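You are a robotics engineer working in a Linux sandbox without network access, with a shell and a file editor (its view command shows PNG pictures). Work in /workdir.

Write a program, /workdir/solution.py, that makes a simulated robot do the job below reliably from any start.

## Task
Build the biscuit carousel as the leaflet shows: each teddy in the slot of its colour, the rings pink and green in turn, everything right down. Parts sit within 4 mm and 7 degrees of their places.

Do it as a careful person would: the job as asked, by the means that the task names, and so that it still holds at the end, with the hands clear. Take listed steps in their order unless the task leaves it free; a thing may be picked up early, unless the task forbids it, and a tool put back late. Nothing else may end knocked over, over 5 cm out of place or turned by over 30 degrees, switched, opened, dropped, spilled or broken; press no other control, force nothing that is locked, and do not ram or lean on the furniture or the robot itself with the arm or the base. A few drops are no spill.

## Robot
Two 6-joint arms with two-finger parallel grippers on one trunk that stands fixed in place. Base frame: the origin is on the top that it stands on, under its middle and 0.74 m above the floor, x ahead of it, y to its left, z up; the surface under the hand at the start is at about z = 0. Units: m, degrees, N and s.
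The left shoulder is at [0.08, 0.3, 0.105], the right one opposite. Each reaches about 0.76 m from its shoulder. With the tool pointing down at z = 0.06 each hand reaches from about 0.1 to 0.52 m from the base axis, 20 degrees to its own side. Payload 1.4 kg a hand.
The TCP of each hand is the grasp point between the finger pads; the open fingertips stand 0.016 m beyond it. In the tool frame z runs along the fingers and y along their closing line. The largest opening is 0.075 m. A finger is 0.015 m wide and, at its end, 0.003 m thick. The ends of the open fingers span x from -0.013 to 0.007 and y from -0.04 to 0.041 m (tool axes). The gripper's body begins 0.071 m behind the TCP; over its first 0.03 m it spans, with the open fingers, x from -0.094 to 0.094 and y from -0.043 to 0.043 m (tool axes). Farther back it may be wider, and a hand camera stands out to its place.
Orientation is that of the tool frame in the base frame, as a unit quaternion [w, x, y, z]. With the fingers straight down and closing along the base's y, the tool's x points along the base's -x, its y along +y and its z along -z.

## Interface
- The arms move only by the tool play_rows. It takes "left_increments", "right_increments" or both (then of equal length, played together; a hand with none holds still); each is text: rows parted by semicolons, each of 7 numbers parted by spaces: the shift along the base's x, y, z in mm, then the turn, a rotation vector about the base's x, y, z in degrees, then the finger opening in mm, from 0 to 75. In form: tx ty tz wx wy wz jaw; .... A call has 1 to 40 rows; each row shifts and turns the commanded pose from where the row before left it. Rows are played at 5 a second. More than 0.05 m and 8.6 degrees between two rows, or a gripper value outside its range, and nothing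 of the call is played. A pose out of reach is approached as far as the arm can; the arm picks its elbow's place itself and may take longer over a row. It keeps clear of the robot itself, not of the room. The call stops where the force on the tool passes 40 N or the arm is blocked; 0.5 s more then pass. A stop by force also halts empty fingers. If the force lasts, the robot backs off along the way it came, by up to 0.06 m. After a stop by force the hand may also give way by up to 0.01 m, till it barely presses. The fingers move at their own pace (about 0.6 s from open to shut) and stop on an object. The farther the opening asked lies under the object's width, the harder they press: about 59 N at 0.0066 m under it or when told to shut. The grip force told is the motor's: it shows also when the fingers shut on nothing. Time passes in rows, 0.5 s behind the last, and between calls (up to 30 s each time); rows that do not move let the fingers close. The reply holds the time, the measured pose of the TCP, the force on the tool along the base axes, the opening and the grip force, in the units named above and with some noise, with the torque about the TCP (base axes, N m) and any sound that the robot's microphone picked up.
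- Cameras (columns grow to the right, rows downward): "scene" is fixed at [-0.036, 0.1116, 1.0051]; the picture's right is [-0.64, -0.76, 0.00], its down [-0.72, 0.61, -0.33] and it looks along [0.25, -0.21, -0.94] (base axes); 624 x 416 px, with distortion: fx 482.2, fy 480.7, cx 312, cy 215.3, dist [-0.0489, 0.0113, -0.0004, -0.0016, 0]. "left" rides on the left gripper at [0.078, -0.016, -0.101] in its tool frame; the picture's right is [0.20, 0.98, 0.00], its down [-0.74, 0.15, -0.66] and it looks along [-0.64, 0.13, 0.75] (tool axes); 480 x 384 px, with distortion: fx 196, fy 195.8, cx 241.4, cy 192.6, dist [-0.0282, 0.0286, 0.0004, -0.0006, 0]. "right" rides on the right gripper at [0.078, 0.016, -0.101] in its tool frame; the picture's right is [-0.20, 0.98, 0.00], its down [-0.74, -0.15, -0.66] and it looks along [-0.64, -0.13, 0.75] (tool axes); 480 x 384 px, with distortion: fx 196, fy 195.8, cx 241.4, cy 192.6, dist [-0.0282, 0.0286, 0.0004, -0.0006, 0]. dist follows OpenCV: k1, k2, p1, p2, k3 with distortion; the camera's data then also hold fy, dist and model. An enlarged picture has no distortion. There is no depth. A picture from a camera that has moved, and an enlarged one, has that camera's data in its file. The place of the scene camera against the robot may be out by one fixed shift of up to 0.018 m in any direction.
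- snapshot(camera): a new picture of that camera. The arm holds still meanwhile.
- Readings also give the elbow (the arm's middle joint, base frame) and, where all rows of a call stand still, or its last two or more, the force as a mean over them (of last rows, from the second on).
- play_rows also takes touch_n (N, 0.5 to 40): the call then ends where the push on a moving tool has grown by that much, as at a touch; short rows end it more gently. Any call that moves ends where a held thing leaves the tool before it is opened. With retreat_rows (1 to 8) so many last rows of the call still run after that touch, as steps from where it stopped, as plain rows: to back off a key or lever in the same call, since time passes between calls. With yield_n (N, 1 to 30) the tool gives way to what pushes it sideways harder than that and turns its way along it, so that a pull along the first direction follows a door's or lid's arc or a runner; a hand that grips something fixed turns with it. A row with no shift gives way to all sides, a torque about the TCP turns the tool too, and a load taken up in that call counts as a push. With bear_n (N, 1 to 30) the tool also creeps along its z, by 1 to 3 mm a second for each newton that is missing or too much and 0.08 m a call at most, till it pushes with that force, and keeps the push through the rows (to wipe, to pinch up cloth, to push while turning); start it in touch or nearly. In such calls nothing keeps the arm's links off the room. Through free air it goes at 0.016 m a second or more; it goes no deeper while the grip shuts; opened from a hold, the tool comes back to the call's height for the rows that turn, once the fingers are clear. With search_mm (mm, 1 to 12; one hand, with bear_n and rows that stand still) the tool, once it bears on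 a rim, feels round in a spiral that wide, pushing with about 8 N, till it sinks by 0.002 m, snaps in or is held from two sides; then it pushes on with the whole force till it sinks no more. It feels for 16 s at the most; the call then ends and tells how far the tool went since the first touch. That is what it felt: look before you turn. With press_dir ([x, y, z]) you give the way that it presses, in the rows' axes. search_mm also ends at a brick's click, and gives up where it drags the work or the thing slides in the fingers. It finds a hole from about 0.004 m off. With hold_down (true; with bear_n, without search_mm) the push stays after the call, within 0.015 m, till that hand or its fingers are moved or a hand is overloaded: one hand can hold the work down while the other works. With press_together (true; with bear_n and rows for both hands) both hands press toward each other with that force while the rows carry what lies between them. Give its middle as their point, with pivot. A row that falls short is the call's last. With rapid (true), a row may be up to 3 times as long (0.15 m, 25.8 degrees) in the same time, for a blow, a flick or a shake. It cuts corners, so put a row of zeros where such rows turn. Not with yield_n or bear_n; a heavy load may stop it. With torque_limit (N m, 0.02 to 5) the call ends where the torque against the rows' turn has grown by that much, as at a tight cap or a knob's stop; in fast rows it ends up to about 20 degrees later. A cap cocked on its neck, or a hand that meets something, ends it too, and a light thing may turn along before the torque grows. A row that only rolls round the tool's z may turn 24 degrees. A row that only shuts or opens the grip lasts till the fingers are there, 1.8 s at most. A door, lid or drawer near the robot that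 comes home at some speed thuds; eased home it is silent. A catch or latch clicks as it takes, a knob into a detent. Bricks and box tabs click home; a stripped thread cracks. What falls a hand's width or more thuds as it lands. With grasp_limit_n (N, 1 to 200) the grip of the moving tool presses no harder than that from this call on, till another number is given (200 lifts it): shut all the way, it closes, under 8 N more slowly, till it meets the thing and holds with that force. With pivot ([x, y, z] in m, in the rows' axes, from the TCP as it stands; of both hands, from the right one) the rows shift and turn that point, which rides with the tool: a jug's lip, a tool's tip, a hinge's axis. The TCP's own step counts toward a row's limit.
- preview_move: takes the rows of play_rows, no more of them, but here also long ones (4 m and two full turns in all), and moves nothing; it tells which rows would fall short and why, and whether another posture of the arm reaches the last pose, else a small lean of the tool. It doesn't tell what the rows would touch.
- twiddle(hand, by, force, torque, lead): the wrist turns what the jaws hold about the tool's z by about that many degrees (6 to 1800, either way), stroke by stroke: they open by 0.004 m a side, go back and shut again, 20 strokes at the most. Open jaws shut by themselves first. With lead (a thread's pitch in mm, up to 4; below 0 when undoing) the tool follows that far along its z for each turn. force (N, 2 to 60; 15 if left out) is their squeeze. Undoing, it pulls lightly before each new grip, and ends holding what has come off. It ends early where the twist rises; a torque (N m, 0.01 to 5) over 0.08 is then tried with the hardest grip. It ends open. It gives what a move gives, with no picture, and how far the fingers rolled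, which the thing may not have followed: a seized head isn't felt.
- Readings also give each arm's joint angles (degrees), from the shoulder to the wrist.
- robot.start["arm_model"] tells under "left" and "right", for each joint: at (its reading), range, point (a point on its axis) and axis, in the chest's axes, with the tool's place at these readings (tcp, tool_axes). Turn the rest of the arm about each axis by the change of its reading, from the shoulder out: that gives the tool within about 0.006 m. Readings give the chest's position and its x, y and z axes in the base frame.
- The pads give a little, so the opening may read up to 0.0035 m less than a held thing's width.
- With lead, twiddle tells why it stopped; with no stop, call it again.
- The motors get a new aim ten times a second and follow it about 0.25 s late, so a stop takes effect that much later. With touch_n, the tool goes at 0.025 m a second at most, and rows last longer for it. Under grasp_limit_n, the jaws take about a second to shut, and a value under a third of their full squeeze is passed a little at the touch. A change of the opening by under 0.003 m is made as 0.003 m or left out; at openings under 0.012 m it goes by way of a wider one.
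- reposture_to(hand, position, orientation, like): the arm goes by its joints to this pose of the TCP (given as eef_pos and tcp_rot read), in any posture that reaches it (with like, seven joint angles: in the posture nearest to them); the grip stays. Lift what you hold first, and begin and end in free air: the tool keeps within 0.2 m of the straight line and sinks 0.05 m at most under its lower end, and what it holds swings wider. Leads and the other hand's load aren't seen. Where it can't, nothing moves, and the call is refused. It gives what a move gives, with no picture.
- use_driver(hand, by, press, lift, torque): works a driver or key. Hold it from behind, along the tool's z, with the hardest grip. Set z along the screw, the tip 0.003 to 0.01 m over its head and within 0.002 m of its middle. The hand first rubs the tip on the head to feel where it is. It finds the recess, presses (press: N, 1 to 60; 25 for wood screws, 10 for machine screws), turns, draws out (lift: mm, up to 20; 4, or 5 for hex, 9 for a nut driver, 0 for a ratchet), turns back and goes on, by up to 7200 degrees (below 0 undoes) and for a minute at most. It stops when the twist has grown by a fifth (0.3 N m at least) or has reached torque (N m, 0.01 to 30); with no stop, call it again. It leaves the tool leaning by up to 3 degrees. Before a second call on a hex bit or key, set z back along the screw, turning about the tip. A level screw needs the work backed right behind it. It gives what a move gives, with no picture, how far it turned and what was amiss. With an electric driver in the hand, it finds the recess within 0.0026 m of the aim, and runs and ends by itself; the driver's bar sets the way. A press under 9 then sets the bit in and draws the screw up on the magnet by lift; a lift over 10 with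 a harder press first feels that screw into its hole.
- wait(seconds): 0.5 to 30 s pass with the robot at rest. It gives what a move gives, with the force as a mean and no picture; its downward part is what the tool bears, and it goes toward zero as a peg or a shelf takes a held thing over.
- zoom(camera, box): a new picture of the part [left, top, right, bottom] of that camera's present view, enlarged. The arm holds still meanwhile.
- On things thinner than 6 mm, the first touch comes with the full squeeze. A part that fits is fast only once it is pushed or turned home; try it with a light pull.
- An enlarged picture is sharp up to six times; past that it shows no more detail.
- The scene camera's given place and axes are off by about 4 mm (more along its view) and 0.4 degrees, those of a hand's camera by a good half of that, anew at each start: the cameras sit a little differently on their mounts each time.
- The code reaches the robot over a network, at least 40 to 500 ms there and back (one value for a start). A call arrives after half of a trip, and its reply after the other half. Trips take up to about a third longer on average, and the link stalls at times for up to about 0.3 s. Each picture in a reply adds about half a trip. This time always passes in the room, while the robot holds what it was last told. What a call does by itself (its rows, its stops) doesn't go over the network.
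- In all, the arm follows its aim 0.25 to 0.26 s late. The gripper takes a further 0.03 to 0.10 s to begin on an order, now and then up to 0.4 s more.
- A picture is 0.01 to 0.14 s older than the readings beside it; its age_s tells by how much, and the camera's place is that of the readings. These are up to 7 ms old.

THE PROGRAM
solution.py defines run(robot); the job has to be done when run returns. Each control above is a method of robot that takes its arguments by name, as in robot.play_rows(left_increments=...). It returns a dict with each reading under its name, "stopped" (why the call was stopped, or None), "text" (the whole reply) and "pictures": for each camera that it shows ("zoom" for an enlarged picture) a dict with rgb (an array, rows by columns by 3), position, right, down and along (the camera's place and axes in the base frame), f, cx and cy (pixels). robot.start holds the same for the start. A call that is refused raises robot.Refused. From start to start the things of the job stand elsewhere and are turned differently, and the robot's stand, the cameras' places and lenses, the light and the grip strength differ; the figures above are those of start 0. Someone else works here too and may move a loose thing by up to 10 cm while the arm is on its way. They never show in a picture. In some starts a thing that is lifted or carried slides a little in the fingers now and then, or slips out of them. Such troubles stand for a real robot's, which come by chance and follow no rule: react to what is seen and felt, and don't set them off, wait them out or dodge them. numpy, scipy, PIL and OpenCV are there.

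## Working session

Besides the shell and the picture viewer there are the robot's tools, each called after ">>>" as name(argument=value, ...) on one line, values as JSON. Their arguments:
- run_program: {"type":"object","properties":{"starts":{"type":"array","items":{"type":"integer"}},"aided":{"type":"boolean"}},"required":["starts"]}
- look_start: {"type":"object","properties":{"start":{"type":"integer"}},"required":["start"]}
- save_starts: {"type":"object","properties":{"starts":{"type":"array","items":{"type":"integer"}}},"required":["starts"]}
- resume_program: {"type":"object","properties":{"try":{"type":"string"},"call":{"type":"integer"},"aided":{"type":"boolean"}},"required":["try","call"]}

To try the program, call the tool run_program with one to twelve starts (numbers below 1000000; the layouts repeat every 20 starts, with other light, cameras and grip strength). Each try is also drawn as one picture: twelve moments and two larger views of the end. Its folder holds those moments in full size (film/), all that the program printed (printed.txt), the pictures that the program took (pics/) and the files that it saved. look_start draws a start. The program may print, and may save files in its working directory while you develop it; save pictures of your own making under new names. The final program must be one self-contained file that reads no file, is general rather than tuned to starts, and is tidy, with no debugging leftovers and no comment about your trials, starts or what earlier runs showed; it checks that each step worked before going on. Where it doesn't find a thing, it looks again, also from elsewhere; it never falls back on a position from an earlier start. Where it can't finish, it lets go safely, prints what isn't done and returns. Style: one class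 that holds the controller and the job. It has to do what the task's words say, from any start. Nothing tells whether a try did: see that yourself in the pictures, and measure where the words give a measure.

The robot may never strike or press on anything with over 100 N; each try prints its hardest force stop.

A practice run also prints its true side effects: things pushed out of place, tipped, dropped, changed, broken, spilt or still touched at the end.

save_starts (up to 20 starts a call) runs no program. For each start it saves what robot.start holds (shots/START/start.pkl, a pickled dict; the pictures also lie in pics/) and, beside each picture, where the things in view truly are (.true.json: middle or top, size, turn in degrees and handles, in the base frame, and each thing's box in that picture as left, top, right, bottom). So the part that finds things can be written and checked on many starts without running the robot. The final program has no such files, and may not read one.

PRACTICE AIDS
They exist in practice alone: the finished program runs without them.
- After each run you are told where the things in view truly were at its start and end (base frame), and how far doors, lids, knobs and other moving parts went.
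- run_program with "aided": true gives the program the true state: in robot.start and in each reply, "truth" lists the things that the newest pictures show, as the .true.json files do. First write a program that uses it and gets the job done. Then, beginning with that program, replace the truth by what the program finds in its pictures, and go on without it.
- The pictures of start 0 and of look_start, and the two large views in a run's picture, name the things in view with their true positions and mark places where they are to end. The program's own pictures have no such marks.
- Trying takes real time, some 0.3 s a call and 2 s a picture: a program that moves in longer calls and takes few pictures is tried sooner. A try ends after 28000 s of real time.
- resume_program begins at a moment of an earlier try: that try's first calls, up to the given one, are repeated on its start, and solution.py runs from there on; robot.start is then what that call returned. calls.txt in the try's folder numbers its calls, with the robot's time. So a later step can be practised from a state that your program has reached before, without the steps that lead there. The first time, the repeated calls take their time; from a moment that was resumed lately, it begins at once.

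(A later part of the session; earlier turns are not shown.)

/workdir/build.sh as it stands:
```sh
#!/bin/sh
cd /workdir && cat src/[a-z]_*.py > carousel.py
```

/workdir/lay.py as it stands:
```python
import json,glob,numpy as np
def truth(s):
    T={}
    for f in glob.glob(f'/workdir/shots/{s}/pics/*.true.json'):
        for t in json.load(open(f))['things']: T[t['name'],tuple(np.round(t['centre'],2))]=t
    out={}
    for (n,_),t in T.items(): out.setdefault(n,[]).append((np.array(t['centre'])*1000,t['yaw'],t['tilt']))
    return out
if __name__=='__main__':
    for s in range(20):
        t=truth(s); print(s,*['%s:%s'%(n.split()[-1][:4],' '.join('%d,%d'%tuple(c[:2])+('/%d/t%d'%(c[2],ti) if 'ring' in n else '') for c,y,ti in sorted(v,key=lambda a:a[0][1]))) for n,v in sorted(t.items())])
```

```bash
cd /workdir && cat src/d_arm.py && cat sim.py && cat harness.py && cat full_dev.py
```

```text
# ---------------------------------------------------------------- arms

LINKS = (shift(), shift(20, 0, 105), shift(0, 0, 264), shift(-60, 0, 245), shift(0, 0, 74), shift())
AXES = np.array([Z, Y, Y, Y, X, Z])
FLANGE = shift(44, 0, 166.3)
LOWEST, HIGHEST = np.radians([(-140, -80, 24, -86, -80, -116), (140, 110, 160, 86, 80, 116)])
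DEAD_BAND, SHOULDER_DRAG = np.radians([0.22, 0.1, 0.6, 0.48, 0.42, 0.34]), np.radians(0.5) / 300
BACKLASH = np.radians(0.17)
# An arm's errors: its joints' offsets, the sag of four of them, its camera's mounting and its foot's.
USUAL_ERRORS = np.r_[np.zeros(6), np.radians([2, 2.5, 0, 5]) / 1000, np.zeros(6), spread(0, 0, 0, 0, -1, 0)]
ERROR_SPREAD = np.r_[np.radians([0.7, 0.7, 1, 2.5, 2, 3]), np.radians([1, 1.5, 1.5, 2.5]) / 1000,
                     spread(2, 2, 2, 0.25, 0.25, 0.25), spread(12, 8, 5, 0.25, 0.3, 0.01)]
WIDEST, NO_LIMIT = 75, 200
PAD = shift(z=9)
PALM = np.array([(-97, -43, -92), (8, 43, -62)])
FINGER = ((16, -5, 6, 3), (0, -15, 7, 6), (-20, -33, 8, 13), (-35, -49, 9, 20), (-48, -93, 10, 24), (-71, -93, 10, 27))


@lru_cache(None)
def gripper_shape(opening):
    """The gripper in the tool frame; a finger is given by height, back, front and thickness."""
    pieces = [hull([(x, side * (opening / 2 + y), z) for z, back, front, thick in FINGER[k:k + 2]
                    for x in (back, front) for y in (0, thick)]) for side in (1, -1) for k in range(len(FINGER) - 1)]
    pieces += [box(*PALM.T), box((-95, -14), (-30, 30), (-166, -92))]
    return Shape(pieces, [(-15, 0, -10, 25, opening / 2 + 16, 26, 0), (-43, 0, -64, 54, opening / 2 + 27, 28, 0),
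                          (-54, 0, -129, 41, 30, 37, 10), (45, 0, -103, 48, 30, 15, 10)])


@lru_cache(None)
def gripper_points(opening):
    points = gripper_shape(opening).surface(7)
    coarse = np.unique(points // 14, axis=0, return_index=True)[1]
    return np.r_[points[points[:, 2] > -40], points[coarse][points[coarse, 2] <= -40]]


@lru_cache(None)
def limb_shape(extent):
    return Shape([loft(circle(8), [(0, -30), (36, -30), (36, extent + 30), (0, extent + 30)], 'plain')],
                 [drum(38, -35, extent + 35)])


def picture_pose(picture):
    left, _, right = np.linalg.svd(np.c_[picture['right'], picture['down'], picture['along']])
    return pose(np.array(picture['position']) * 1000, left @ right)


class Arm:
    """One arm's geometry, its last readings, and the errors that lie between those and the truth."""

    def __init__(self, name, start):
        self.name, self.foot = name, np.array([60, 300 if name == 'left' else -300, 0])
        self.errors = USUAL_ERRORS
        self.reading, self.joints, self.slack = None, None, 0
        self.width, self.squeeze = WIDEST, 0
        self.opening, self.grasp_limit = WIDEST, NO_LIMIT
        self.load = self.load_pose = self.grip = self.taken_from = None
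        self.failed_at = []
        self.update(start)
        self.command, self.home = self.reading, self.joints
        self.lens = start['pictures'][name]
        self.mount = inverse(self.reading) @ picture_pose(self.lens)

    def update(self, reply):
        w, x, y, z = reply[self.name + '_tcp_rot']
        self.width, self.squeeze = reply[self.name + '_gripper_width'] * 1000, reply[self.name + '_grasp_force']
        self.read(pose(np.array(reply[self.name + '_eef_pos']) * 1000, Rotation.from_quat([x, y, z, w]).as_matrix()))

    def read(self, reading):
        joints = self.solve(reading)
        if self.joints is not None:
            self.slack = np.clip(self.slack - joints[0] + self.joints[0], -BACKLASH, BACKLASH)
        self.reading, self.joints = reading, joints
        if self.load:
            self.load.pose = self.tool @ self.load_pose

    def frames(self, joints):
        frame, result = pose(self.foot), []
        for link, axis, joint in zip(LINKS, AXES, joints):
            frame = frame @ link @ pose(rotation=spin(axis * joint))
            result.append(frame)
        return np.array(result + [frame @ FLANGE])

    def tool_at(self, joints):
        return self.frames(joints)[-1]

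    def solve(self, tool):
        """The joints for a tool pose; out of reach, the elbow comes out straight."""
        wrist = apply(tool, -FLANGE[:3, 3]) - self.foot
        swing = np.arctan2(wrist[1], wrist[0])
        axes = spin(-swing * Z) @ tool[:3, :3]
        pitch = np.arctan2(axes[0, 2], axes[2, 2]) % (2 * np.pi)
        out, up = np.hypot(*wrist[:2]) - 20 - 74 * np.sin(pitch), wrist[2] - 105 - 74 * np.cos(pitch)
        upper, fore = 264, np.hypot(60, 245)
        bend = np.arccos(np.clip((out ** 2 + up ** 2 - upper ** 2 - fore ** 2) / (2 * upper * fore), -1, 1))
        shoulder = np.arctan2(out, up) - np.arctan2(fore * np.sin(bend), upper + fore * np.cos(bend))
        elbow = bend + np.arctan2(60, 245)
        return np.array([swing, shoulder, elbow, pitch - shoulder - elbow,
                         -np.arcsin(np.clip(axes[1, 2], -1, 1)), np.arctan2(axes[1, 0], axes[1, 1])])

    def levers(self, joints):
        """The arm of the hand's weight about each joint."""
        frames = self.frames(joints)
        moments = np.cross(apply(frames[-1], (-44, 0, -110)) - frames[:6, :3, 3], -Z)
        return np.einsum('ij,ijk,ik->i', moments, frames[:6, :3, :3], AXES)

    def dead_band(self, joints):
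        """How far friction lets each joint trail its command."""
        return DEAD_BAND + np.eye(6)[1] * SHOULDER_DRAG * abs(self.levers(joints))

    def deviation(self, joints, errors):
        """True joint angles less their readings: offsets, and sag under the hand's weight."""
        return errors[:6] + np.r_[0, errors[6:10], 0] * self.levers(joints)

    def footing(self, errors):
        return pose(self.foot) @ from_twist(errors[16:]) @ pose(-self.foot)

    def true_tool(self, joints, slack=0, errors=None):
        errors = self.errors if errors is None else errors
        return self.footing(errors) @ self.tool_at(joints + self.deviation(joints, errors) + np.eye(6)[0] * slack)

    def joints_for(self, tool):
        """The readings at which the tool truly has this pose."""
        true = self.solve(inverse(self.footing(self.errors)) @ tool)
        return true - self.deviation(true - self.deviation(true, self.errors), self.errors)

    @property
    def tool(self):
        return self.true_tool(self.joints, self.slack)

    def camera_at(self, tool, robot=()):
        return Camera(tool @ self.mount @ from_twist(self.errors[10:16]), self.lens['f'],
                      (self.lens['cx'], self.lens['cy']), self.lens['rgb'].shape[1::-1], robot)

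    def bodies(self, tool, opening):
        """The gripper and the limbs as things, for a tool pose."""
        frames = self.frames(self.solve(tool))
        limbs = ((frames[1], 264), (frames[2] @ turn(Y, -13.8), 252), (frames[3], 74))
        return [Thing('arm', 'plain', tool, gripper_shape(round(opening))),
                *(Thing('arm', 'plain', frame, limb_shape(extent)) for frame, extent in limbs)]

    @property
    def holds(self):
        return self.squeeze > 0.8 and abs(self.width - self.grip.width) < 4 + self.grip.width / 20

    def load_points(self):
        return apply(self.load_pose, self.load.shape.surface(8)) if self.load else None

    def room_from_itself(self, tool):
        """How much nearer to its own upper arm the hand may come before the robot is apt to refuse."""
        shoulder, elbow = self.frames(self.solve(tool))[1:3, :3, 3]
        column = apply(inverse(tool), np.r_[np.linspace(self.foot, shoulder, 5), np.linspace(shoulder, elbow, 12)])
        return min(cdist(column, gripper_points(WIDEST)).min() - 72, length(column - self.mount[:3, 3]).min() - 84)

    def clearance(self, tool, opening, obstacles, load=None):
        """The least distance from the hand, the forearm and the load's points (tool frame) to an obstacle."""
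        frames = self.frames(self.solve(tool))
        limbs = np.r_[np.linspace(frames[2, :3, 3], frames[3, :3, 3], 7), frames[4:5, :3, 3]]
        camera = apply(tool, np.linspace(self.mount[:3, 3], (0, 0, -112), 5))
        points = gripper_points(round(opening))
        points = apply(tool, points if load is None else np.r_[points, load])
        radii = np.r_[np.full(len(limbs), 40), 18, np.full(4, 10), np.zeros(len(points))]
        spikes = abs(apply(inverse(tool), obstacles.spikes) - PALM.mean(0)) - np.ptp(PALM, axis=0) / 2
        return np.r_[obstacles.distances(np.r_[limbs, camera, points]) - radii,
                     outside(outside(spikes[:, 0], spikes[:, 1]), spikes[:, 2]) - 2].min()


def room_to_turn(joints):
    """Degrees from the nearest joint limit, or from where the wrist comes too near the axis of the arm's swing."""
    out = 20 + (264, 252, 74) @ np.sin(np.cumsum(joints[1:4]) - np.radians((0, 13.8, 0)))
    return np.degrees(min((joints - LOWEST).min(), (HIGHEST - joints).min(), (out - 60) / 250))


"""kinematic dry run of planning and routes, no vision"""
import sys,pickle,time,traceback
from dv import *
from carousel import *
import lay
class Dry(CarouselBuilder):
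    rows=0
    def play(s,arm,path,in_touch=False):
        s.rows+=len(path)+3
        for q in path: assert room_to_turn(q)>-1,('limit',np.degrees(q))
        arm.read(arm.tool_at(path[-1]))
    def set_fingers(s,arm,o,l=200): arm.opening=o; arm.width=o or s.p.grip.width; arm.squeeze=10; s.rows+=6
    def look(s,*a): s.rows+=3
    def locate(s,*a): pass
    def sight(s,seat,part,arm): s.rows+=6; return s.base.pose,1
    def pick(s,p): s.p=p; super().pick(p)
    def take_post(s,w,p): s.post=super().take_post(w,p); return s.post
    def park(s,arm): s.parks+=1; return super().park(arm)
def make(n,cls=Dry):
    start=pickle.load(open(f'shots/{n}/start.pkl','rb')); d=cls(type('R',(),dict(start=start))); t=lay.truth(n); rng=np.random.default_rng(n)
    c,yaw,_=t['carousel base'][0]; d.base=Thing('base','white',shift(*c[:2])@turn(Z,yaw+90)); P=[]
    srt=lambda k:sorted(t[k],key=lambda a:a[0][1])
    for (c,yaw,_),col in zip(srt('carousel teddy'),rng.permutation(SLOT_COLOURS)): P.append(Thing('teddy',str(col),shift(*c[:2],10)@turn(Z,yaw)))
    for c,yaw,_ in srt('striped sugar pole'): P.append(Thing('pole','red',shift(*c[:2],8)))
    c=srt('striped sugar pole')[0][0]; P.append(Thing('heart','pink',shift(c[0],c[1]-52,10)@turn(Z,90)))
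    c,yaw,_=srt('meringue')[-1]; F=shift(*c[:2],4)@turn(Z,yaw+90)
    P+=[Thing('meringue','pale',F@shift(y=-50*k)) for k in range(4)]+[Thing('roof','pink',F@shift(125,-75))]
    R=[c for c,_,_ in t['ring biscuit']]
    while len(R)<5:
        c=np.array([rng.uniform(130,300),d.base.foot[1]+rng.uniform(150,400),8])
        if min(length(c-r) for r in R)>70 and length(c[:2]-(60,300))>130: R.append(c)
    for c,col in zip(R,rng.permutation(['pink']*3+['green']*2)): P.append(Thing('ring',str(col),shift(*c[:2],c[2]-8)))
    d.loose=P; d.racks=[r for p in P for r in d.rack_under(p)]; d.parks=0; d.rise(); d.surveyed=True
    return d
def azt(T): z=T[:3,2]; return '%d/%d'%(heading(-T[:3,0]+z*(1,1,0)),angle(z,-Z))
if __name__=='__main__':
  for n in eval(sys.argv[1]):
    d=make(n); out=[]; t0=time.time()
    for step in d.steps:
        for seat in d.ordered(step):
            try:
                d.fill(seat); p=d.p; out.append('%s%s:%.0f(%d%s)%s'%(seat.kind[0],p.arm.name[0].upper(),p.cost,angle(p.grasp[:3,2],-Z),'+%d'%p.short if p.short else '','!' if d.post is None else ''))
            except (Trouble,AssertionError) as e:
                out.append('[%s %s]'%(seat,e))
                for a in d.arms: a.load=None; a.read(a.tool_at(a.joints_for(d.tucked(a,0))))
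                if not seat.part:
                    part=[p for p in d.loose if (p.kind,p.colour)==(seat.kind,seat.colour)][0]; d.loose.remove(part); seat.part=part; part.pose=d.base.pose@seat.pose
    print(n,*out,'| sim %.0fs cpu %.0fs parks %d'%(d.rows/5,time.time()-t0,d.parks),flush=True)
"""dev harness: logs robot calls and views"""
import sys, pickle, time, traceback, glob, numpy as np, cv2
import carousel as C, dv
from carousel import *
from dv import show
class Logged:
    def __init__(s,robot): s.r=robot; s.start=robot.start; s.Refused=robot.Refused; s.log=[]; s.t=0; s.n=0; s.truth=None; s.last={}
    def __getattr__(s,name):
        f=getattr(s.r,name)
        def g(**kw):
            r=f(**kw); s.n+=1; s.t=r.get('time_s',s.t); s.truth=r.get('truth',s.truth)
            if name!='zoom': s.last=r
            if r.get('stopped'): print('   STOPPED',r['stopped'])
            for line in r['text'].split('\n'):
                if 'sound' in line.lower() or 'heard' in line.lower(): print('   SOUND',line[:200])
            for k in r:
                if 'reach' in k and name=='play_rows': print('   SHORT',k,r[k])
            s.log.append(dict(name=name,kw=kw,r={k:v for k,v in r.items() if k!='pictures'})); return r
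        return g
def brief(ts): return [(t.kind,t.colour,t.pose.copy()) for t in ts if t.kind not in('fixture','arm')]
class Dev(C.CarouselBuilder):
    def __init__(s,robot,resume=None):
        if resume:
            st=pickle.load(open(glob.glob('/workdir/runs/%s*/state_%d.pkl'%resume)[0],'rb')); start=st.pop('start0'); s.__dict__.update(st); s.robot=Logged(robot); s.robot.n=resume[1]; s.robot.start=start
            for t in s.things():
                if t.kind!='fixture': t.shape=shape_of(t.kind,t.colour)
            for a in s.arms: a.__dict__.setdefault('failed_at',[]); a.__dict__.setdefault('grasp_limit',200); a.__dict__.setdefault('grip',None); a.__dict__.setdefault('taken_from',None)
            for a,b in zip(s.seats,[x for y in leaflet_steps() for x in y]): a.pose,a.depth=b.pose,b.depth
        else: super().__init__(Logged(robot))
        s.views=[]; s.moves=[]; s.t0=time.time(); s.tag=''
        fit0=C.fit
        def fit(views,things,freedoms,others=(),*a,**k):
            r=fit0(views,things,freedoms,others,*a,**k); s.lastfit=(views,things,others,r); s.fits=getattr(s,'fits',[])[-3:]+[r]; return r
        C.fit=fit
    def say(s,*a): print('[%d t%.0f]'%(s.robot.n,s.robot.t),*a,flush=True)
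    def checkpoint(s):
        st={k:v for k,v in s.__dict__.items() if k not in('robot','views','moves','lastfit','fits')}; st['start0']=s.robot.start
        pickle.dump(st,open('state_%d.pkl'%s.robot.n,'wb')); s.say('checkpoint')
    def play(s,arm,path,in_touch=False):
        q0=arm.joints; l0=arm.solve(arm.command)-q0
        try: super().play(arm,path,in_touch)
        finally: s.moves.append(dict(n=s.robot.n,arm=arm.name,q0=q0,l0=l0,path=np.array(path),q=arm.joints,touch=in_touch))
    def glide(s,arm,goal,speed=8,in_touch=False):
        a=arm.tool; super().glide(arm,goal,speed,in_touch)
        if arm.load and speed<8: print('     %s%s miss'%('T' if in_touch else 'g',(goal[:3,3]-a[:3,3]).round(1)),(apply(arm.tool,arm.load_pose[:3,3])-apply(goal,arm.load_pose[:3,3])).round(1),'Fz',s.robot.last[arm.name+'_force'][2],'sq',arm.squeeze)
    def look(s,arm,centre,radius):
        view=super().look(arm,centre,radius)
        view.rec=dict(n=s.robot.n,arm=arm.name,tag=s.tag,pose=view.pose,f=view.focal,c=view.middle,rgb=cv2.imencode('.png',view.rgb)[1],joints=arm.joints,slack=arm.slack,centre=centre,radius=radius,
            errors=arm.errors,tools=[(a.tool,a.width) for a in s.arms],things=brief(s.things()),racks=[(r.pose,r.shape.blocks[0]) for r in s.racks],truth=s.robot.truth)
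        s.views.append(view.rec); return view
    def true(s,thing):
        T=[t for t in s.robot.truth or [] if thing.kind in t['name']]
        if not T: return ''
        t=min(T,key=lambda t:length(np.array(t['centre'])*1000-thing.centre)); return 'TRUE %s yaw %s tilt %s'%(np.array(t['centre'])*1000,t['yaw'],t['tilt'])
    def locate(s,part,view,aside=()):
        was=part.pose; s.best=0
        try: super().locate(part,view,aside)
        finally:
            s.say(' locate v%d'%(len(s.views)-1),part.kind,'like %.2f'%s.best,part.centre.round(1),'moved',show(inverse(was)@part.pose),s.true(part)); view.rec['fitted']=(view.pose,brief([part]))
    def settle_part(s,*a):
        r=super().settle_part(*a); s.best=max(getattr(s,'best',0),r); a[0].likes=getattr(a[0],'likes',[])+[round(r,2)]
        if len(a[0].likes)==2: s.checked=getattr(s,'checked',[])+[a[0]]; a[1].rec['fitted']=(a[1].pose,brief([a[0]]))
        return r
    def err(s,p):
        import lay
        T=[np.array(t['centre'])*1000 for v in s.views[-1:]+s.views[:40] for t in v['truth'] or [] if p.kind in t['name']]
        return min([length(t-p.centre) for t in T]+[999])
    def take_stock(s,arm,view,*a):
        n=len(s.loose); k=len(s.views)-1; s.checked=[]; super().take_stock(arm,view,*a); view.rec['fitted']=(view.pose,brief(s.loose[n:]))
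        s.say('stock v%d'%k,*['%s%s %s %s e%.0f;'%('' if p in s.loose else 'NO ',p.kind,' '.join(map(str,p.likes)),p.foot[:2].round(),s.err(p)) for p in s.checked])
    def calibrate(s):
        super().calibrate(); s.say('CAL',show(s.base.pose),s.true(s.base),*['\n   %s %s'%(np.degrees(a.errors[:6]).round(1),a.errors[16:19].round()) for a in s.arms])
    def move_base(s,f):
        s.say('MOVEBASE',show(inverse(s.base.pose)@f),s.true(s.base)); super().move_base(f)
    def sight(s,seat,part,arm):
        was=part.pose; r=None; s.fits=[]; s.lastfit=None; k=len(s.views); held=part is arm.load
        try: r=super().sight(seat,part,arm); return r
        finally:
          if s.lastfit:
            views,things,others,res=s.lastfit; F=arm.tool@PAD if part is arm.load else pose(part.centre)
            for v in views: v.rec['fitted']=(v.pose,brief(things))
            s.views[k].update(held=held,was=was,seat=s.seats.index(seat),count=len(s.views)-k)
            s.say(' sight v%d'%(len(s.views)-2),part.kind,*['%.2f/%d %.2f/%d;'%(q.share(things[0]),q.expected[things[0]],q.share(things[1]),q.expected[things[1]]) for q in s.fits],'part',show(inverse(F)@part.pose@inverse(was)@F),'base',r and show(inverse(s.base.pose)@r[0]),s.true(part))
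    def grip(s,arm,*a):
        n=s.robot.n; super().grip(arm,*a); s.say(' held width %.1f force %s steps %d'%(arm.width,arm.squeeze,s.robot.n-n))
    def watching_posts(s,p):
        r=super().watching_posts(p); s.say('PLAN',p.seat,p.arm.name,'cost %.0f tilt %.0f width %d short %d posts %d'%(p.cost,angle(p.grasp[:3,2],-Z),p.grip.width,p.short,len(r))); s.tag=str(p.seat); return r
    def aim(s,p):
        g=super().aim(p); s.say('   above',(apply(p.arm.tool,p.arm.load_pose[:3,3])-apply(g,p.arm.load_pose[:3,3])).round(1)); return g
    def complete(s,seat):
        s.checkpoint(); super().complete(seat)
    def survey(s,seat):
        n=s.robot.n; super().survey(seat)
        if s.robot.n>n+10: s.checkpoint()
    def recover(s):
        s.say('RECOVER',[(a.name,str(a.load),a.squeeze,round(a.width,1)) for a in s.arms]); super().recover()
    def inspect(s,*a):
        ap=C.apart
        def apart(a,b):
            r=ap(a,b)
            if sys._getframe(1).f_code.co_name=='inspect': s.say(' INSPECT',np.round(r,1))
            return r
        C.apart=apart
        try: return super().inspect(*a)
        finally: C.apart=ap
    def save(s): pickle.dump(dict(start=s.robot.start,log=s.robot.log,views=s.views,moves=s.moves,errors=[a.errors for a in s.arms]),open('log.pkl','wb'))
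_init=C.View.__init__
def init(self,picture,*a,**k): _init(self,picture,*a,**k); self.rgb=picture['rgb']
C.View.__init__=init
def main(robot,f,resume=None,cls=Dev):
    import sys,contextlib
    with open('dev.txt','w') as out, contextlib.redirect_stdout(out):
        d=cls(robot,resume)
        try: f(d)
        except Exception: print(traceback.format_exc()[-1500:])
        finally: d.say('real %.0f s'%(time.time()-d.t0)); d.save()
    print('placed',sum(bool(s.part) for s in d.seats),'retries',open('dev.txt').read().count('Trying again'),'real %.0f'%(time.time()-d.t0))
import sys; sys.path.insert(0,'/workdir')
from harness import *
def run(robot): main(robot,lambda d:d.build())
```

```bash
cd /workdir && cat src/b_shapes.py | sed -n 95,281p
```

```text
    return 0, 0, (low + high) / 2, half_x, half_y, (high - low) / 2, 0


def stripes(count, phase=0):
    return lambda azimuth, _: ('pink', 'white')[int((azimuth - phase) % 360 * count / 360) % 2]


def iced(outline, colour, core, face):
    """A biscuit lying flat, iced on both faces."""
    icing = loft(outline, [(1, core), (0.99, face - 0.7), (0.95, face), (0, face)], colour)
    return [loft(outline, [(0, -core), (1.03, -core), (1.03, core), (0, core)], 'plain'),
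            icing, *moved(turn(Y, 180), icing)]


HEART = mirrored([(0, -17), (3.6, -13.4), (8.4, -8.4), (12.6, -3.6), (15.1, 0.6), (15.8, 4), (15.1, 7.6),
                  (12.6, 11), (8.1, 12.6), (4.2, 11.5), (1.5, 9), (0, 6.7)])
TEDDY = mirrored([(0, 15.1), (4.7, 15.4), (9.2, 16), (13.2, 14.9), (16.7, 15.3), (20.5, 17.3), (23.2, 20.5),
                  (24.3, 24.5), (24, 27.3), (22.2, 29.7), (19.2, 30.7), (16.5, 33), (13.7, 37.5), (13.1, 39.4),
                  (14.7, 42.5), (16.4, 47), (17, 51.5), (16.6, 55), (16.8, 56.3), (18, 58.7), (17.9, 61),
                  (16.5, 62.8), (14.2, 63.5), (12.2, 63.1), (10.7, 61.7), (9.5, 59.9), (5.2, 60.7), (0, 60.9)])


def base_shape(_):
    pieces = [loft(circle(32), [(100, 0), (100, 5), (84, 5), (84, DECK - 2.4), (0, DECK - 2.4)], 'plain'),
              loft(circle(64), [(83, DECK - 2.4), (83, DECK - 1.6), (81.4, DECK), (0, DECK)], 'white'),
              loft(circle(12), [(4, DECK), (4, DOWEL_TOP - 4), (2, DOWEL_TOP), (0, DOWEL_TOP)], 'biscuit')]
    corners = np.repeat([(1, 1), (-1, 1), (-1, -1), (1, -1)], 4, 0) * (4.6, 13.6)
    arcs = circle(12)[[(3 * side + k) % 12 for side in range(4) for k in range(4)]]
    frame = np.array([np.c_[corners + radius * arcs + (SLOT_RADIUS, 0), np.zeros(16)] for radius in (4.95, 2.85)])
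    for k, colour in enumerate(SLOT_COLOURS):
        dot = moved(shift(74), loft(circle(16), [(5.2, 0), (0, 0)], colour))
        pieces += moved(turn(Z, 90 * k) @ shift(z=DECK + 0.1), skin(frame, colour), *dot)
    return Shape(pieces, [drum(100, 0, 12), drum(84, 0, DECK), drum(4, DECK, DOWEL_TOP)])


def ring_shape(colour):
    layers = [loft(circle(32), [(20.2, low), (radius, low + 0.8), (radius, high - 0.8), (20.2, high)], paint)
              for low, high, radius, paint in ((0, 4.5, 21, colour), (4.5, 11.5, 21.7, 'plain'), (11.5, 16, 21, colour))]
    faces = [loft(circle(32), [(5.5, 0), (20.2, 0)], colour),
             loft(circle(32), [(20.2, 16), (5.5, 16), (5.5, 11.5)], colour),
             loft(circle(32), [(5.5, 11.5), (5.5, 0)], 'plain')]
    return Shape(layers + faces, [drum(21.5, 0, RING_HEIGHT)])


def teddy_shape(colour):
    face = (moved(shift(y=-9.3), loft(HEART * (0.456, 0.443), [(1, 5.4), (0, 5.4)], 'white'))
            + moved(shift(y=8.6), loft(circle(16), [(5.6, 5.4), (0, 5.4)], 'white')))
    body = iced(TEDDY - (0, 36), colour, 3, 5) + face + moved(turn(Y, 180), *face)
    return Shape(moved(shift(z=36) @ UPRIGHT, *body) + [box((-12, 12), (-3, 3), (0, 16))],
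                 [slab(12, 3, 0, TAB), slab(25, 5, TAB, 32), slab(18.5, 5, 32, 64)])


def pole_shape(_):
    pitch = STRIPE_PITCH / 6
    ends = [2.5, POLE_LENGTH - 2.5]
    heights = np.r_[ends[0], POLE_LENGTH / 2 + pitch * np.arange(-17, 18), ends[1]]
    profile = [(0, 0), (2, 0)] + [(4.55, z) for z in heights] + [(2, POLE_LENGTH), (0, POLE_LENGTH)]

    def helix(azimuth, z):
        return ('red', 'white')[int((azimuth - (z - POLE_LENGTH / 2) * 30 / pitch) % 180 // 90)]

    return Shape([loft(circle(12), profile, helix)], [drum(4.5, 0, POLE_LENGTH)])


def meringue_shape(_):
    profile = [(0, 0), (11.3, 0), (12.2, 3), (12.1, 6.5), (11.3, 10.3), (9.2, 15), (6.4, 19.2), (0.5, 26.2), (0, 26.2)]
    return Shape([loft(circle(24), profile, 'pale')], [drum(12, 0, 13), drum(8, 13, 26)])


def roof_shape(_):
    scallops = circle(96) * (75.8 + 4.1 * abs(np.cos(np.arange(96) * np.pi / 6)))[:, None]
    pieces = [loft(scallops, [(0, 0), (1, 0), (1, ROOF_PLATE), (0, ROOF_PLATE)], 'biscuit'),
              loft(circle(48), [(45.2, ROOF_PLATE), (45.2, ROOF_PLATE + 1.2), (21.1, 12)], stripes(16)),
              loft(circle(24), [(21.1, 12), (21.1, 33.2), (9, ROOF_HEIGHT), (4, ROOF_HEIGHT)], stripes(8))]
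    bead = loft(circle(8), [(2, 0), (2.25, 1.1), (1.6, 2.5), (0, 3.1)], 'pink')
    for k in range(16):
        if k % 4 != 2:
            pieces += moved(turn(Z, 22.5 * k) @ shift(73, 0, ROOF_PLATE), bead)
    return Shape(pieces, [drum(80, 0, ROOF_PLATE), drum(45, 0, 11), drum(21, 0, 38), drum(14, 0, ROOF_HEIGHT)])


def heart_shape(_):
    stick = loft(circle(8), [(0, 0), (2, 2), (2, STICK + 2)], 'white')
    return Shape(moved(shift(z=STICK + 17) @ UPRIGHT, *iced(HEART, 'pink', 2.5, 4)) + [stick],
                 [drum(2, 0, STICK), slab(9, 4, STICK, STICK + 9), slab(16, 4, STICK + 9, STICK + 30)])


@dataclass(frozen=True)
class Grip:
    width: float  # between the fingers
    height: float  # above the part's foot
    squeeze: float  # in newtons
    bearings: tuple = (0,)  # toward which the fingers may lean, apart from the part's own periods
    penalty: float = 0
    floor: float = 0  # height above the foot that the fingertips stay over


@dataclass(frozen=True)
class Kind:
    make_shape: object
    rest_height: float  # of its foot, where it is laid out
    leeway: tuple  # how far it may be off that height, off the vertical and off a guess at its turn
    symmetry: int  # degrees after which it looks the same, 0 if round
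    period: int  # degrees after which it fits its seat again, 0 if it always does
    grips: tuple = ()
    wobble: float = 3  # degrees by which the cameras may find it turned in the fingers
    likeness: tuple = (0.58, 0.38)  # that a picture must have with it: to be found, and to be known again
    roughness: float = 0.2  # by which its outline departs from the mesh

    @property
    def turns(self):
        return [turn(Z, yaw) for yaw in range(0, 360, self.period or 15)]


KINDS = {
    'base': Kind(base_shape, 0, (3, 0.2, 10), 360, 360),
    'roof': Kind(roof_shape, 4, (3, 1, 10), 90, 90, (Grip(42.5, 24, 11, tuple(range(0, 90, 15)), floor=12),)),
    'teddy': Kind(teddy_shape, 10, (3, 1.5, 10), 180, 180, (Grip(10, 40, 15), Grip(36, 54, 12, (90,), 6))),
    'ring': Kind(ring_shape, 4, (3, 12, 0.01), 0, 0, (Grip(41, 9.5, 9),)),
    'pole': Kind(pole_shape, 8, (0.1, 0.8, 90), 180, 0, (Grip(9, 92, 15), Grip(9, 76, 15))),
    'heart': Kind(heart_shape, 8, (3, 1.5, 10), 180, 180,
                  (Grip(8.5, STICK + 15, 15), Grip(32, STICK + 20, 9, (90,), 6))),
    'meringue': Kind(meringue_shape, 4, (1.5, 0.5, 0.01), 0, 0, (Grip(22.7, 9, 2.6),), wobble=1.5, likeness=(0.72, 0.6), roughness=0.45),
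}


@lru_cache(None)
def shape_of(kind, colour):
    return KINDS[kind].make_shape(colour)


@dataclass(eq=False)
class Thing:
    kind: str
    colour: str
    pose: np.ndarray
    shape: Shape = None
    perched: bool = False  # it was let go on the carousel

    def __post_init__(self):
        self.shape = self.shape or shape_of(self.kind, self.colour)

    def __str__(self):
        return f'{self.colour} {self.kind}'

    @property
    def centre(self):
        return apply(self.pose, self.shape.centre)

    @property
    def foot(self):
        return self.pose[:3, 3]

    @property
    def on_top(self):
        """Its pose, raised where an error of measurement puts it into the table."""
        return shift(z=max(0, -apply(self.pose, self.shape.triangles)[..., 2].min())) @ self.pose


def fixture(frame, block):
    """A plain block that stands in the way."""
    centre, half = np.array(block[:3]), np.array(block[3:6])
    return Thing('fixture', 'plain', frame, Shape([box(*zip(centre - half, centre + half))], [block]))


class Obstacles:
    """The blocks of things; an arm's are padded, as the robot keeps its arms well apart."""

    def __init__(self, things):
        frames = np.array([thing.pose @ pose(block[:3]) for thing in things for block in thing.shape.blocks])
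        blocks = np.concatenate([thing.shape.blocks for thing in things])
        self.axes, self.centres = frames[:, :3, :3].astype(np.float32), frames[:, None, :3, 3].astype(np.float32)
        self.halves, self.corners = blocks[:, None, 3:6].astype(np.float32), blocks[:, 6:].astype(np.float32)
        self.padding = np.array([[25 * (thing.kind == 'arm')] for thing in things for _ in thing.shape.blocks], np.float32)
        self.spikes = (frames[:, :3, 3] + frames[:, :3, 2] * blocks[:, 5:6])[blocks[:, 4] < 9]

    def distances(self, points):
        """From each point to the nearest block; below zero inside one."""
        beyond = abs((points.astype(np.float32) - self.centres) @ self.axes) - self.halves
        across = outside(beyond[..., 0] + self.corners, beyond[..., 1] + self.corners) - self.corners
        return (outside(across, beyond[..., 2]) - self.padding).min(0)


def outside(a, b):
    return np.sqrt(np.maximum(a, 0) ** 2 + np.maximum(b, 0) ** 2) + np.minimum(np.maximum(a, b), 0)
```

```bash
cd /workdir && cat src/c_vision.py; cat dv.py
```

```text
# ---------------------------------------------------------------- vision

def ramp(values, low, high):
    return np.clip((values - low) / (high - low), 0, 1)


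class Camera:
    """A pinhole camera at a pose, and the robot's own bodies that may stand in its sight."""

    def __init__(self, frame, focal, middle, size, robot=()):
        self.pose, self.focal, self.middle, self.size = frame, focal, np.array(middle), np.array(size)
        self.robot = list(robot)

    def project(self, points):
        local = apply(inverse(self.pose), points)
        return local[..., :2] / np.maximum(local[..., 2:], 1) * self.focal + self.middle

    def shows(self, pixels, margin=3):
        return ((pixels > margin) & (pixels < self.size - 1 - margin)).all(-1)

    def scale(self, point):
        """Pixels per millimetre at a point."""
        return self.focal / max(apply(inverse(self.pose), point)[2], 1)

    def first_hits(self, pixels, things):
        """The index of the nearest thing at each pixel (or -1), and its paint there."""
        rays = np.c_[(pixels - self.middle) / self.focal, np.ones(len(pixels))]
        nearest = np.full(len(rays), np.inf)
        owners, paints = np.full(len(rays), -1), np.zeros(len(rays), int)
        for index, thing in enumerate(things):
            frame = inverse(self.pose) @ thing.pose
            near = np.nonzero(length(np.cross(unit(rays), apply(frame, thing.shape.centre))) < thing.shape.radius)[0]
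            if not len(near):
                continue
            corners = apply(frame, thing.shape.triangles)
            volumes = np.einsum('ij,ij->i', thing.shape.normals @ frame[:3, :3].T, corners[:, 0])
            faces = np.nonzero((volumes < 0) & (corners[..., 2].max(1) > 1))[0]
            flat = corners[faces, :, :2] / np.maximum(corners[faces, :, 2:], 0.01)
            low, high, u, v = flat.min(1), flat.max(1), rays[near, :1], rays[near, 1:2]
            ray, face = np.nonzero((u >= low[:, 0]) & (u <= high[:, 0]) & (v >= low[:, 1]) & (v <= high[:, 1]))
            ray, face = near[ray], faces[face]
            weights = np.einsum('ij,ikj->ik', rays[ray], np.cross(corners[face], np.roll(corners[face], -1, 1)))
            inside = (weights <= 0).all(1)
            ray, face = ray[inside], face[inside]
            depths = volumes[face] / weights[inside].sum(1)
            np.minimum.at(nearest, ray, depths)
            won = depths == nearest[ray]
            owners[ray[won]], paints[ray[won]] = index, thing.shape.paints[face[won]]
        return owners, paints

    def edges(self, thing, others=(), count=260):
        """Visible points of a thing where a paint ends: their places on it, outward image normals and paints."""
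        starts, ends, paints = thing.shape.borders(apply(inverse(thing.pose), self.pose[:3, 3]))
        runs = self.project(apply(thing.pose, ends)) - self.project(apply(thing.pose, starts))
        travelled = np.r_[0, np.cumsum(np.minimum(length(runs), self.size[0]))]
        spacing = max(travelled[-1] / count, 2.5)
        marks = np.arange(spacing / 2, travelled[-1], spacing)
        edge = np.searchsorted(travelled, marks) - 1
        share = (marks - travelled[edge]) / np.diff(travelled)[edge]
        points = starts[edge] + share[:, None] * (ends - starts)[edge]
        normals, paints = unit(runs[edge, ::-1] * (-1, 1)), paints[edge]
        pixels = self.project(apply(thing.pose, points))
        scene = [thing] + [other for other in others if other is not thing]
        owners, shown = self.first_hits(np.r_[pixels - 0.8 * normals, pixels + 0.8 * normals], scene)
        inner, outer = shown.reshape(2, -1)
        keep = self.shows(pixels) & (owners[:len(pixels)] == 0) & (inner == paints) & (outer != paints)
        return points[keep], normals[keep], paints[keep]


class View(Camera):
    """An undistorted picture with its camera's pose, and how much each pixel looks like each paint."""

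    def __init__(self, picture, frame, robot=()):
        super().__init__(frame, picture['f'], (picture['cx'], picture['cy']), picture['rgb'].shape[1::-1], robot)
        sharp, smooth = (cv2.GaussianBlur(picture['rgb'].astype(np.float32), (0, 0), sigma) for sigma in (0.7, 1.5))
        self.colours = smooth + (sharp - smooth) * ramp(smooth.max(2, keepdims=True), 30, 80)
        red, green, blue = np.log(self.colours + 6).transpose(2, 0, 1)
        warm, cool = red - green - 0.04, blue - green + 0.04
        lit, bright = ramp(self.colours.max(2), 8, 20), ramp(self.colours.max(2), 30, 55)
        layers = {
            'plain': 0 * lit,
            'pink': np.minimum(ramp(warm + 1.3 * cool, 0.05, 0.5), ramp(warm - cool, 0, 0.12)),
            'green': np.minimum(ramp(-warm - 0.25 * cool, 0.04, 0.33), ramp(-warm, -0.08, 0.08)),
            'purple': np.minimum(ramp(cool, 0.03, 0.3), ramp(cool - warm, -0.15, 0.03)),
            'yellow': np.minimum(ramp(-cool, 0.15, 0.6), ramp(-cool - 2.6 * warm, -0.05, 0.25)),
            'white': (1 - ramp(np.hypot(warm - 0.03, cool + 0.03), 0.15, 0.42)) * (0.6 + 0.4 * bright),
            'red': np.minimum(ramp(warm + cool, 0.2, 0.9), ramp(warm - cool, 0.1, 0.3)),
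            'pale': 5 * ramp(cv2.GaussianBlur(warm + cool, (0, 0), 1.3), -0.25, 0.2),
            'biscuit': np.minimum(ramp(-cool, 0.15, 0.55), ramp(warm, 0.03, 0.2)),
        }
        self.layers = [layers[name] * lit for name in PAINTS]
        self.soft_layers = [cv2.GaussianBlur(layer, (0, 0), 1.3) for layer in self.layers]

    def match(self, pixels, normals, paints, reach):
        """How far along each normal the picture's edge lies, and whether there is one."""
        taps = np.arange(-3, 3.1, 0.5)
        kernel = -taps * np.exp(-taps ** 2 / 2)
        kernel /= kernel[kernel > 0].sum()
        steps = np.arange(-2 * round(reach) - 6, 2 * round(reach) + 7) / 2
        probes = pixels[:, None] + steps[:, None] * normals[:, None]
        drop = sliding_window_view(read_layers(self.layers, paints, probes), len(taps), 1) @ kernel
        colours = sample(self.colours, probes)
        change = length(sliding_window_view(colours, len(taps), 1) @ kernel)
        if paints[0] == PALE:
            drop = np.clip(drop, -0.05, 0.3) + 1.3 * change / (length(colours[:, 6:-6]) + 30)
        steps, rows = steps[6:-6], np.arange(len(pixels))
        best = np.argmax(np.minimum(drop, 0.7 + 0.1 * drop) * (1 - 0.4 * (steps / reach) ** 2), 1)
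        peak = np.argmax(change * np.maximum(drop, 0) * (abs(steps - steps[best, None]) <= 2), 1)
        peak = np.clip(peak, 1, len(steps) - 2)
        before, at, after = (change[rows, peak + k] for k in (-1, 0, 1))
        vertex = np.clip((before - after) / np.minimum(2 * (before - 2 * at + after), -1e-6), -1, 1)
        return steps[peak] + vertex / 2, drop[rows, best] > 0.15

    def contrasts(self, thing, offsets, others=None):
        """For each shift of a thing, how well its paints end where its edges would be."""
        points, normals, paints = self.edges(thing, () if others is None else [*others, *self.robot], 70)
        if len(points) < 15:
            return np.zeros(len(offsets))
        pixels = self.project(apply(thing.pose, points)[:, None] + offsets)
        across = max(2, 2.5 * KINDS[thing.kind].roughness * self.scale(thing.centre)) * normals[:, None]
        steps = (read_layers(self.soft_layers, paints, pixels - across)
                 - read_layers(self.soft_layers, paints, pixels + across))
        return np.clip(steps / (0.35 if thing.colour == 'pale' else 0.6), -0.5, 1).mean(0)

    def search(self, thing, rest, centre, radius, count, known=()):
        """The likeliest poses of a thing that lies like `rest` on a free spot within a radius of a centre."""
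        pitch = np.clip(2.5 / self.scale(centre), 1.5, 4)
        steps = np.arange(-radius, radius, pitch)
        cells = np.stack(np.meshgrid(centre[0] + steps, centre[1] + steps, [0.0]), -1).reshape(-1, 3)
        cells = cells[self.shows(self.project(cells + apply(rest, thing.shape.centre)))]
        if not len(cells):
            return []
        paint = PAINTS.index(thing.colour)
        core = thing.shape.triangles[thing.shape.paints == paint].mean(1)
        core = apply(rest, core[np.linspace(0, len(core) - 1, 13).astype(int)] * (0.6, 0.6, 1))
        pixels = self.project(core[:, None] + cells)
        shades, whites = (sample(self.soft_layers[each], pixels) for each in (paint, PAINTS.index('white')))
        cells = cells[(whites.min(0) > 0.5) & (shades.std(0) < 0.25) if paint == PALE else shades.mean(0) > 0.3]
        cells = cells[self.first_hits(self.project(cells + apply(rest, thing.shape.centre)), known)[0] < 0]
        period = KINDS[thing.kind].symmetry if rest[2, 2] > 0.99 else 360
        large = thing.shape.radius > 70
        hopes = []
        for tile in np.unique(cells // 50, axis=0):
            group = cells[(cells // 50 == tile).all(1)]
            for yaw in range(0, max(period, 1), 360 if thing.kind == 'base' else 12 if large else 30):
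                thing.pose = pose(group.mean(0)) @ turn(Z, yaw) @ rest
                scores = self.contrasts(thing, group - group.mean(0))
                hopes += [(scores[k], yaw, group[k]) for k in np.argsort(-scores)[:40] if scores[k] > 0.13]
        hopes.sort(key=lambda hope: -hope[0])
        around = np.stack(np.meshgrid(*[np.arange(-2, 3) * pitch] * 2, [0.0]), -1).reshape(-1, 3)
        poses = []
        while hopes and len(poses) < count:
            _, _, cell = hopes[0]
            hopes = [hope for hope in hopes if length(hope[2] - cell) > 12]
            tries = []
            for yaw in range(0, max(period, 1), 6 if large else 15):
                thing.pose = pose(cell) @ turn(Z, yaw) @ rest
                scores = self.contrasts(thing, around)
                tries.append((scores.max(), pose(around[scores.argmax()]) @ thing.pose))
            poses.append(max(tries, key=first)[1])
        return poses


def sample(image, pixels):
    pieces = [cv2.remap(image, piece, None, cv2.INTER_LINEAR, borderMode=cv2.BORDER_REPLICATE)
              for piece in np.array_split(pixels.astype(np.float32), pixels.shape[1] // 30000 + 1, 1)]
    return np.concatenate(pieces, 1)


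def read_layers(layers, paints, pixels):
    """Each row of pixels read in the layer of its own paint."""
    values = np.zeros(pixels.shape[:2], np.float32)
    for paint in np.unique(paints):
        values[paints == paint] = sample(layers[paint], pixels[paints == paint])
    return values


@dataclass
class Freedom:
    """A thing or view that a fit may move: about the axes of a frame, by so many standard deviations."""
    mover: object
    frame: np.ndarray
    spread: np.ndarray


@dataclass
class Fit:
    agreed: dict = field(default_factory=dict)
    expected: dict = field(default_factory=dict)
    information: np.ndarray = None

    def share(self, thing):
        return self.agreed[thing] / max(self.expected[thing], 20)


def fit(views, things, freedoms, others=(), reaches=(5, 2.5, 1.2, 0.8)):
    """Moves the free things and views until the things' edges lie on those in the pictures."""
    origins = [free.mover.pose for free in freedoms]
    prior = np.concatenate([free.spread for free in freedoms]) ** -2.0
    state, result = np.zeros(len(prior)), Fit()
    for reach in reaches:
        groups = []
        for view, thing in product(views, things):
            points, normals, paints = view.edges(thing, [*things, *others, *view.robot])
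            scale = view.scale(thing.centre)
            if len(points):
                pixels = view.project(apply(thing.pose, points))
                offsets, found = view.match(pixels, normals, paints, np.clip(reach * scale, 2, 30))
                groups.append((view, thing, points, normals, np.sum(pixels * normals, 1) + offsets, found, scale))
        for narrowing in (1, 0.7, 0.5, 0.35):
            system, pull = np.diag(prior), -prior * state
            result.agreed, result.expected = dict.fromkeys(things, 0), dict.fromkeys(things, 0)
            for view, thing, points, normals, targets, found, scale in groups:
                world = apply(thing.pose, points)
                errors = targets - np.sum(view.project(world) * normals, 1)
                slopes = edge_slopes(view, thing, world, normals, freedoms)
                noise = np.hypot(0.4, KINDS[thing.kind].roughness * scale)
                weights = found / (1 + (errors / max(reach * scale * narrowing, 1.5 * noise)) ** 2) ** 2
                weights *= min(1, 40 / len(points)) / noise ** 2
                system += slopes.T @ (slopes * weights[:, None])
                pull += slopes.T @ (weights * errors)
                result.agreed[thing] += int(np.sum(found & (abs(errors) < 2.5 * noise)))
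                result.expected[thing] += len(points)
            state = state + np.linalg.solve(system, pull)
            for free, origin, twist in zip(freedoms, origins, state.reshape(-1, 6)):
                free.mover.pose = free.frame @ from_twist(twist) @ inverse(free.frame) @ origin
            result.information = system
    return result


def slid(views, part, pad, widest, others):
    """Where pictures show a held part best, if it may have shifted and turned between the pads."""
    steps = np.arange(-16.5, 17, 1.5)
    offsets = np.array([(x, 0, z) for x in steps for z in steps]) @ pad[:3, :3].T
    tries = []
    for pitch in np.arange(-(widest // 6), widest // 6 + 1) * 6:
        probe = Thing(part.kind, part.colour, pad @ turn(Y, pitch) @ inverse(pad) @ part.pose)
        scores = sum(view.contrasts(probe, offsets, others) for view in views) - 0.004 * (length(offsets) + abs(pitch))
        tries.append((scores.max(), pose(offsets[scores.argmax()]) @ probe.pose))
    return max(tries, key=first)[1]


def screwed(views, pole, guess, others, held=False):
    """A pole's pose screwed along its own stripes, which all look alike, until its free end is where they end."""
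    end, way = (-0.5, -1) if held else (POLE_LENGTH - 1.5, 1)
    rises = np.arange(-20, 20.1, 0.5)
    axis = apply(pole.pose, (end + rises)[:, None] * Z)
    rod = fixture(pole.pose, drum(4, -25, POLE_LENGTH + 25))
    votes = -0.25 * abs(rises - apply(inverse(pole.pose), guess[:3, 3])[2])
    for view in views:
        across = unit(np.cross(pole.pose[:3, 2], axis[0] - view.pose[:3, 3])) * np.linspace(-3.6, 3.6, 9)[:, None]
        pixels = view.project(axis[:, None] + across)
        visible = view.shows(pixels[:, 4]) & (view.first_hits(pixels[:, 4], [rod, *others, *view.robot])[0] == 0)
        red = sample(view.layers[PAINTS.index('red')], pixels).max(1)
        votes += way * np.cumsum(np.minimum(red - 0.35, 0.35) * visible)
    rise = rises[votes.argmax()]
    return pole.pose @ shift(z=rise) @ turn(Z, rise * 180 / STRIPE_PITCH)


def edge_slopes(view, thing, points, normals, freedoms):
    """Pixels that each edge point moves along its normal per unit of each freedom."""
    local = apply(inverse(view.pose), points)
    depth = local[:, 2:]
    push = np.c_[normals, -np.sum(normals * local[:, :2] / depth, 1)] * view.focal / depth @ view.pose[:3, :3].T
    columns = []
    for free in freedoms:
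        sign = (free.mover is thing) - (free.mover is view)
        along = sign * push @ free.frame[:3, :3]
        columns += [along, np.cross(apply(inverse(free.frame), points), along)]
    return np.hstack(columns)


"""dev drawing helpers for carousel views"""
import numpy as np, cv2, pickle
import carousel as C
from mont import montage
np.set_printoptions(precision=2,suppress=True,linewidth=170)
def picpose(p):
    R=np.c_[p['right'],p['down'],p['along']]; u,_,v=np.linalg.svd(R); return C.pose(np.array(p['position'])*1000,u@v)
def overlay(view,things,others=(),up=1,crop=None,gamma=0.7,match=True):
    im=(255*(np.clip(view.colours,0,255)/255.)**gamma).astype(np.uint8)
    im=cv2.resize(im,None,fx=up,fy=up,interpolation=cv2.INTER_CUBIC)
    for t in things:
        P,n,pa=view.edges(t,[*things,*others,*view.robot])
        if not len(P): continue
        uv=view.project(C.apply(t.pose,P)); sc=view.scale(t.centre); off,found=view.match(uv,n,pa,max(2,0.8*sc)); noise=np.hypot(0.4,0.2*sc)
        for u,o,f in zip(uv,off,found):
            col=(0,255,255) if (f and abs(o)<2.5*noise) or not match else (255,0,0)
            q=(u+0.5)*up-0.5; cv2.circle(im,(int(q[0]*16),int(q[1]*16)),14,col,-1,cv2.LINE_AA,4)
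    if crop is not None:
        c=((view.project(crop[0])+0.5)*up).astype(int); r=crop[1]
        im=cv2.copyMakeBorder(im,r,r,r,r,cv2.BORDER_CONSTANT); c=np.clip(c,0,view.size*up).astype(int); im=im[c[1]:c[1]+2*r,c[0]:c[0]+2*r]
    return im
def show(T): v=C.to_twist(T); return np.r_[v[:3],np.degrees(v[3:])].round(1)
def load(run):
    import glob
    return pickle.load(open(glob.glob(f'/workdir/runs/{run}*/log.pkl')[0],'rb'))
def mkview(L,k,robot=True):
    v=L['views'][k]; rgb=cv2.imdecode(v['rgb'],1)
    view=C.View(dict(rgb=rgb,f=v['f'],cx=v['c'][0],cy=v['c'][1]),v['pose']); view.rgb=rgb
    if robot:
        for name,(tool,w) in zip(('left','right'),v['tools']): view.robot+=C.Arm(name,L['start']).bodies(tool,w)
    return view
def raw(L,ks,cols=4,scale=1,name='m'):
    ks=[k for k in ks if k<len(L['views'])]
    montage([cv2.imdecode(L['views'][k]['rgb'],1) for k in ks],cols,name,['%d n%d %s %s'%(k,L['views'][k]['n'],L['views'][k]['arm'][0],L['views'][k]['tag']) for k in ks],scale)
def fitted(run,ks,cols=3,up=1,name='m',dots=True):
    L=load(run) if isinstance(run,str) else run; ims=[]; ks=[k for k in ks if k<len(L['views'])]
    for k in ks:
        r=L['views'][k]; v=mkview(L,k); P,T=r.get('fitted',(v.pose,[])); v.pose=P; T=[C.Thing(*t) for t in T]
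        others=[o for o in (C.Thing(*t) for t in r['things']) if not any(o.kind==t.kind and C.length(o.centre-t.centre)<15 for t in T)]
        ims.append(overlay(v,T if dots else [],others,up=up)[::-1,::-1])
    montage(ims,cols,name,['%d n%d %s'%(k,L['views'][k]['n'],L['views'][k]['arm'][0]) for k in ks])
```

```bash
cd /workdir && export OMP_NUM_THREADS=1 OPENBLAS_NUM_THREADS=1 && ./build.sh; (python3 sim.py "[0,2,13]" > /tmp/s1.txt 2>&1 &) ; python3 sim.py "[1,3,4]" > /tmp/s2.txt 2>&1; sleep 20; cat /tmp/s1.txt /tmp/s2.txt; grep -n "PLAN" runs/034_start0*/dev.txt | head -30
```

```text
0 rR:14(45+8) rR:9(34) rL:11(34) rL:12(34) rR:14(45) tR:14(34) tR:47(58) tL:13(58) tL:12(45) pR:8(45) pL:7(34) pR:9(45) pL:7(34) rR:7(24) mR:15(24) mR:15(24) mR:14(24) mR:16(24) hL:11(45) | sim 854s cpu 58s parks 4
2 rR:13(45+8) rR:10(34) rR:8(24) rR:9(24) rR:12(34)! tR:15(24) tR:16(34) tR:12(24) tR:13(24) pR:7(34) pR:8(34) pR:8(34) pR:9(45) rR:7(24) mR:13(24) mR:14(24) mR:14(24) mR:13(24) hR:13(34) | sim 850s cpu 43s parks 9
13 rR:13(45+8) rL:11(34) rR:10(24) [green ring no arm can bring a green ring to its seat] rL:11(34) tL:15(34) tL:13(58) tR:12(24) tL:12(45) pL:7(34) pL:8(34) pL:7(34) pR:8(34) rR:7(24) mR:15(24) mR:16(24) mR:17(11) mR:15(11) hL:11(45) | sim 800s cpu 51s parks 4
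1 rR:13(45+8) rL:11(34) rR:11(34) [green ring no arm can bring a green ring to its seat] rL:11(34) tR:15(24) tR:13(45) tR:43(58) tL:13(45) pL:8(45) pR:9(45) pL:7(34) pL:8(45) rR:7(24) mR:15(24) mR:15(24) mR:15(24) mR:14(11) hL:12(45) | sim 817s cpu 55s parks 6
3 rR:13(45+8) rR:9(34) rL:11(24) rL:13(24) [pink ring there is no clear way for the right arm] tL:14(45) tR:12(34) tL:13(45) tL:12(45) pL:8(34) pL:7(34) pR:8(45) pL:7(34) rR:7(24) mR:15(24) mR:15(24) mR:14(24) mR:16(24) hL:10(45) | sim 794s cpu 51s parks 2
4 rR:13(45+8) rL:10(34) rL:10(24) rL:10(24) rL:21(24) tL:15(24) tR:15(34) tL:14(11) tL:13(34) pL:8(34) pL:7(34) pL:7(34) pL:7(34) rR:7(24) mR:16(24) mR:15(24) mR:14(24) mR:15(24) hL:12(45) | sim 817s cpu 49s parks 2
17:[89 t218] PLAN pink ring left cost 13 tilt 45 width 41 short 8 posts 3
22:[105 t257] PLAN pink ring right cost 13 tilt 45 width 41 short 8 posts 3
43:[138 t315] PLAN green ring left cost 11 tilt 35 width 41 short 0 posts 3
67:[172 t365] PLAN pink ring right cost 10 tilt 24 width 41 short 0 posts 3
90:[205 t417] PLAN green ring right cost 13 tilt 45 width 41 short 0 posts 3
113:[236 t468] PLAN pink ring left cost 12 tilt 35 width 41 short 0 posts 3
116:[242 t486] PLAN pink ring left cost 12 tilt 35 width 41 short 0 posts 3
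119:[247 t499] PLAN pink ring left cost 12 tilt 35 width 41 short 0 posts 3
122:[252 t512] PLAN pink ring left cost 12 tilt 35 width 41 short 0 posts 3
143:[283 t557] PLAN purple teddy right cost 14 tilt 24 width 10 short 0 posts 3
166:[316 t600] PLAN green teddy left cost 17 tilt 45 width 10 short 0 posts 0
221:[386 t688] PLAN green teddy left cost 13 tilt 43 width 10 short 0 posts 0
275:[445 t739] PLAN green teddy left cost 16 tilt 45 width 10 short 0 posts 0
331:[507 t793] PLAN green teddy left cost 20 tilt 46 width 10 short 0 posts 0
383:[564 t843] PLAN green teddy left cost 24 tilt 46 width 10 short 0 posts 0
434:[621 t893] PLAN green teddy left cost 27 tilt 53 width 10 short 0 posts 0
```

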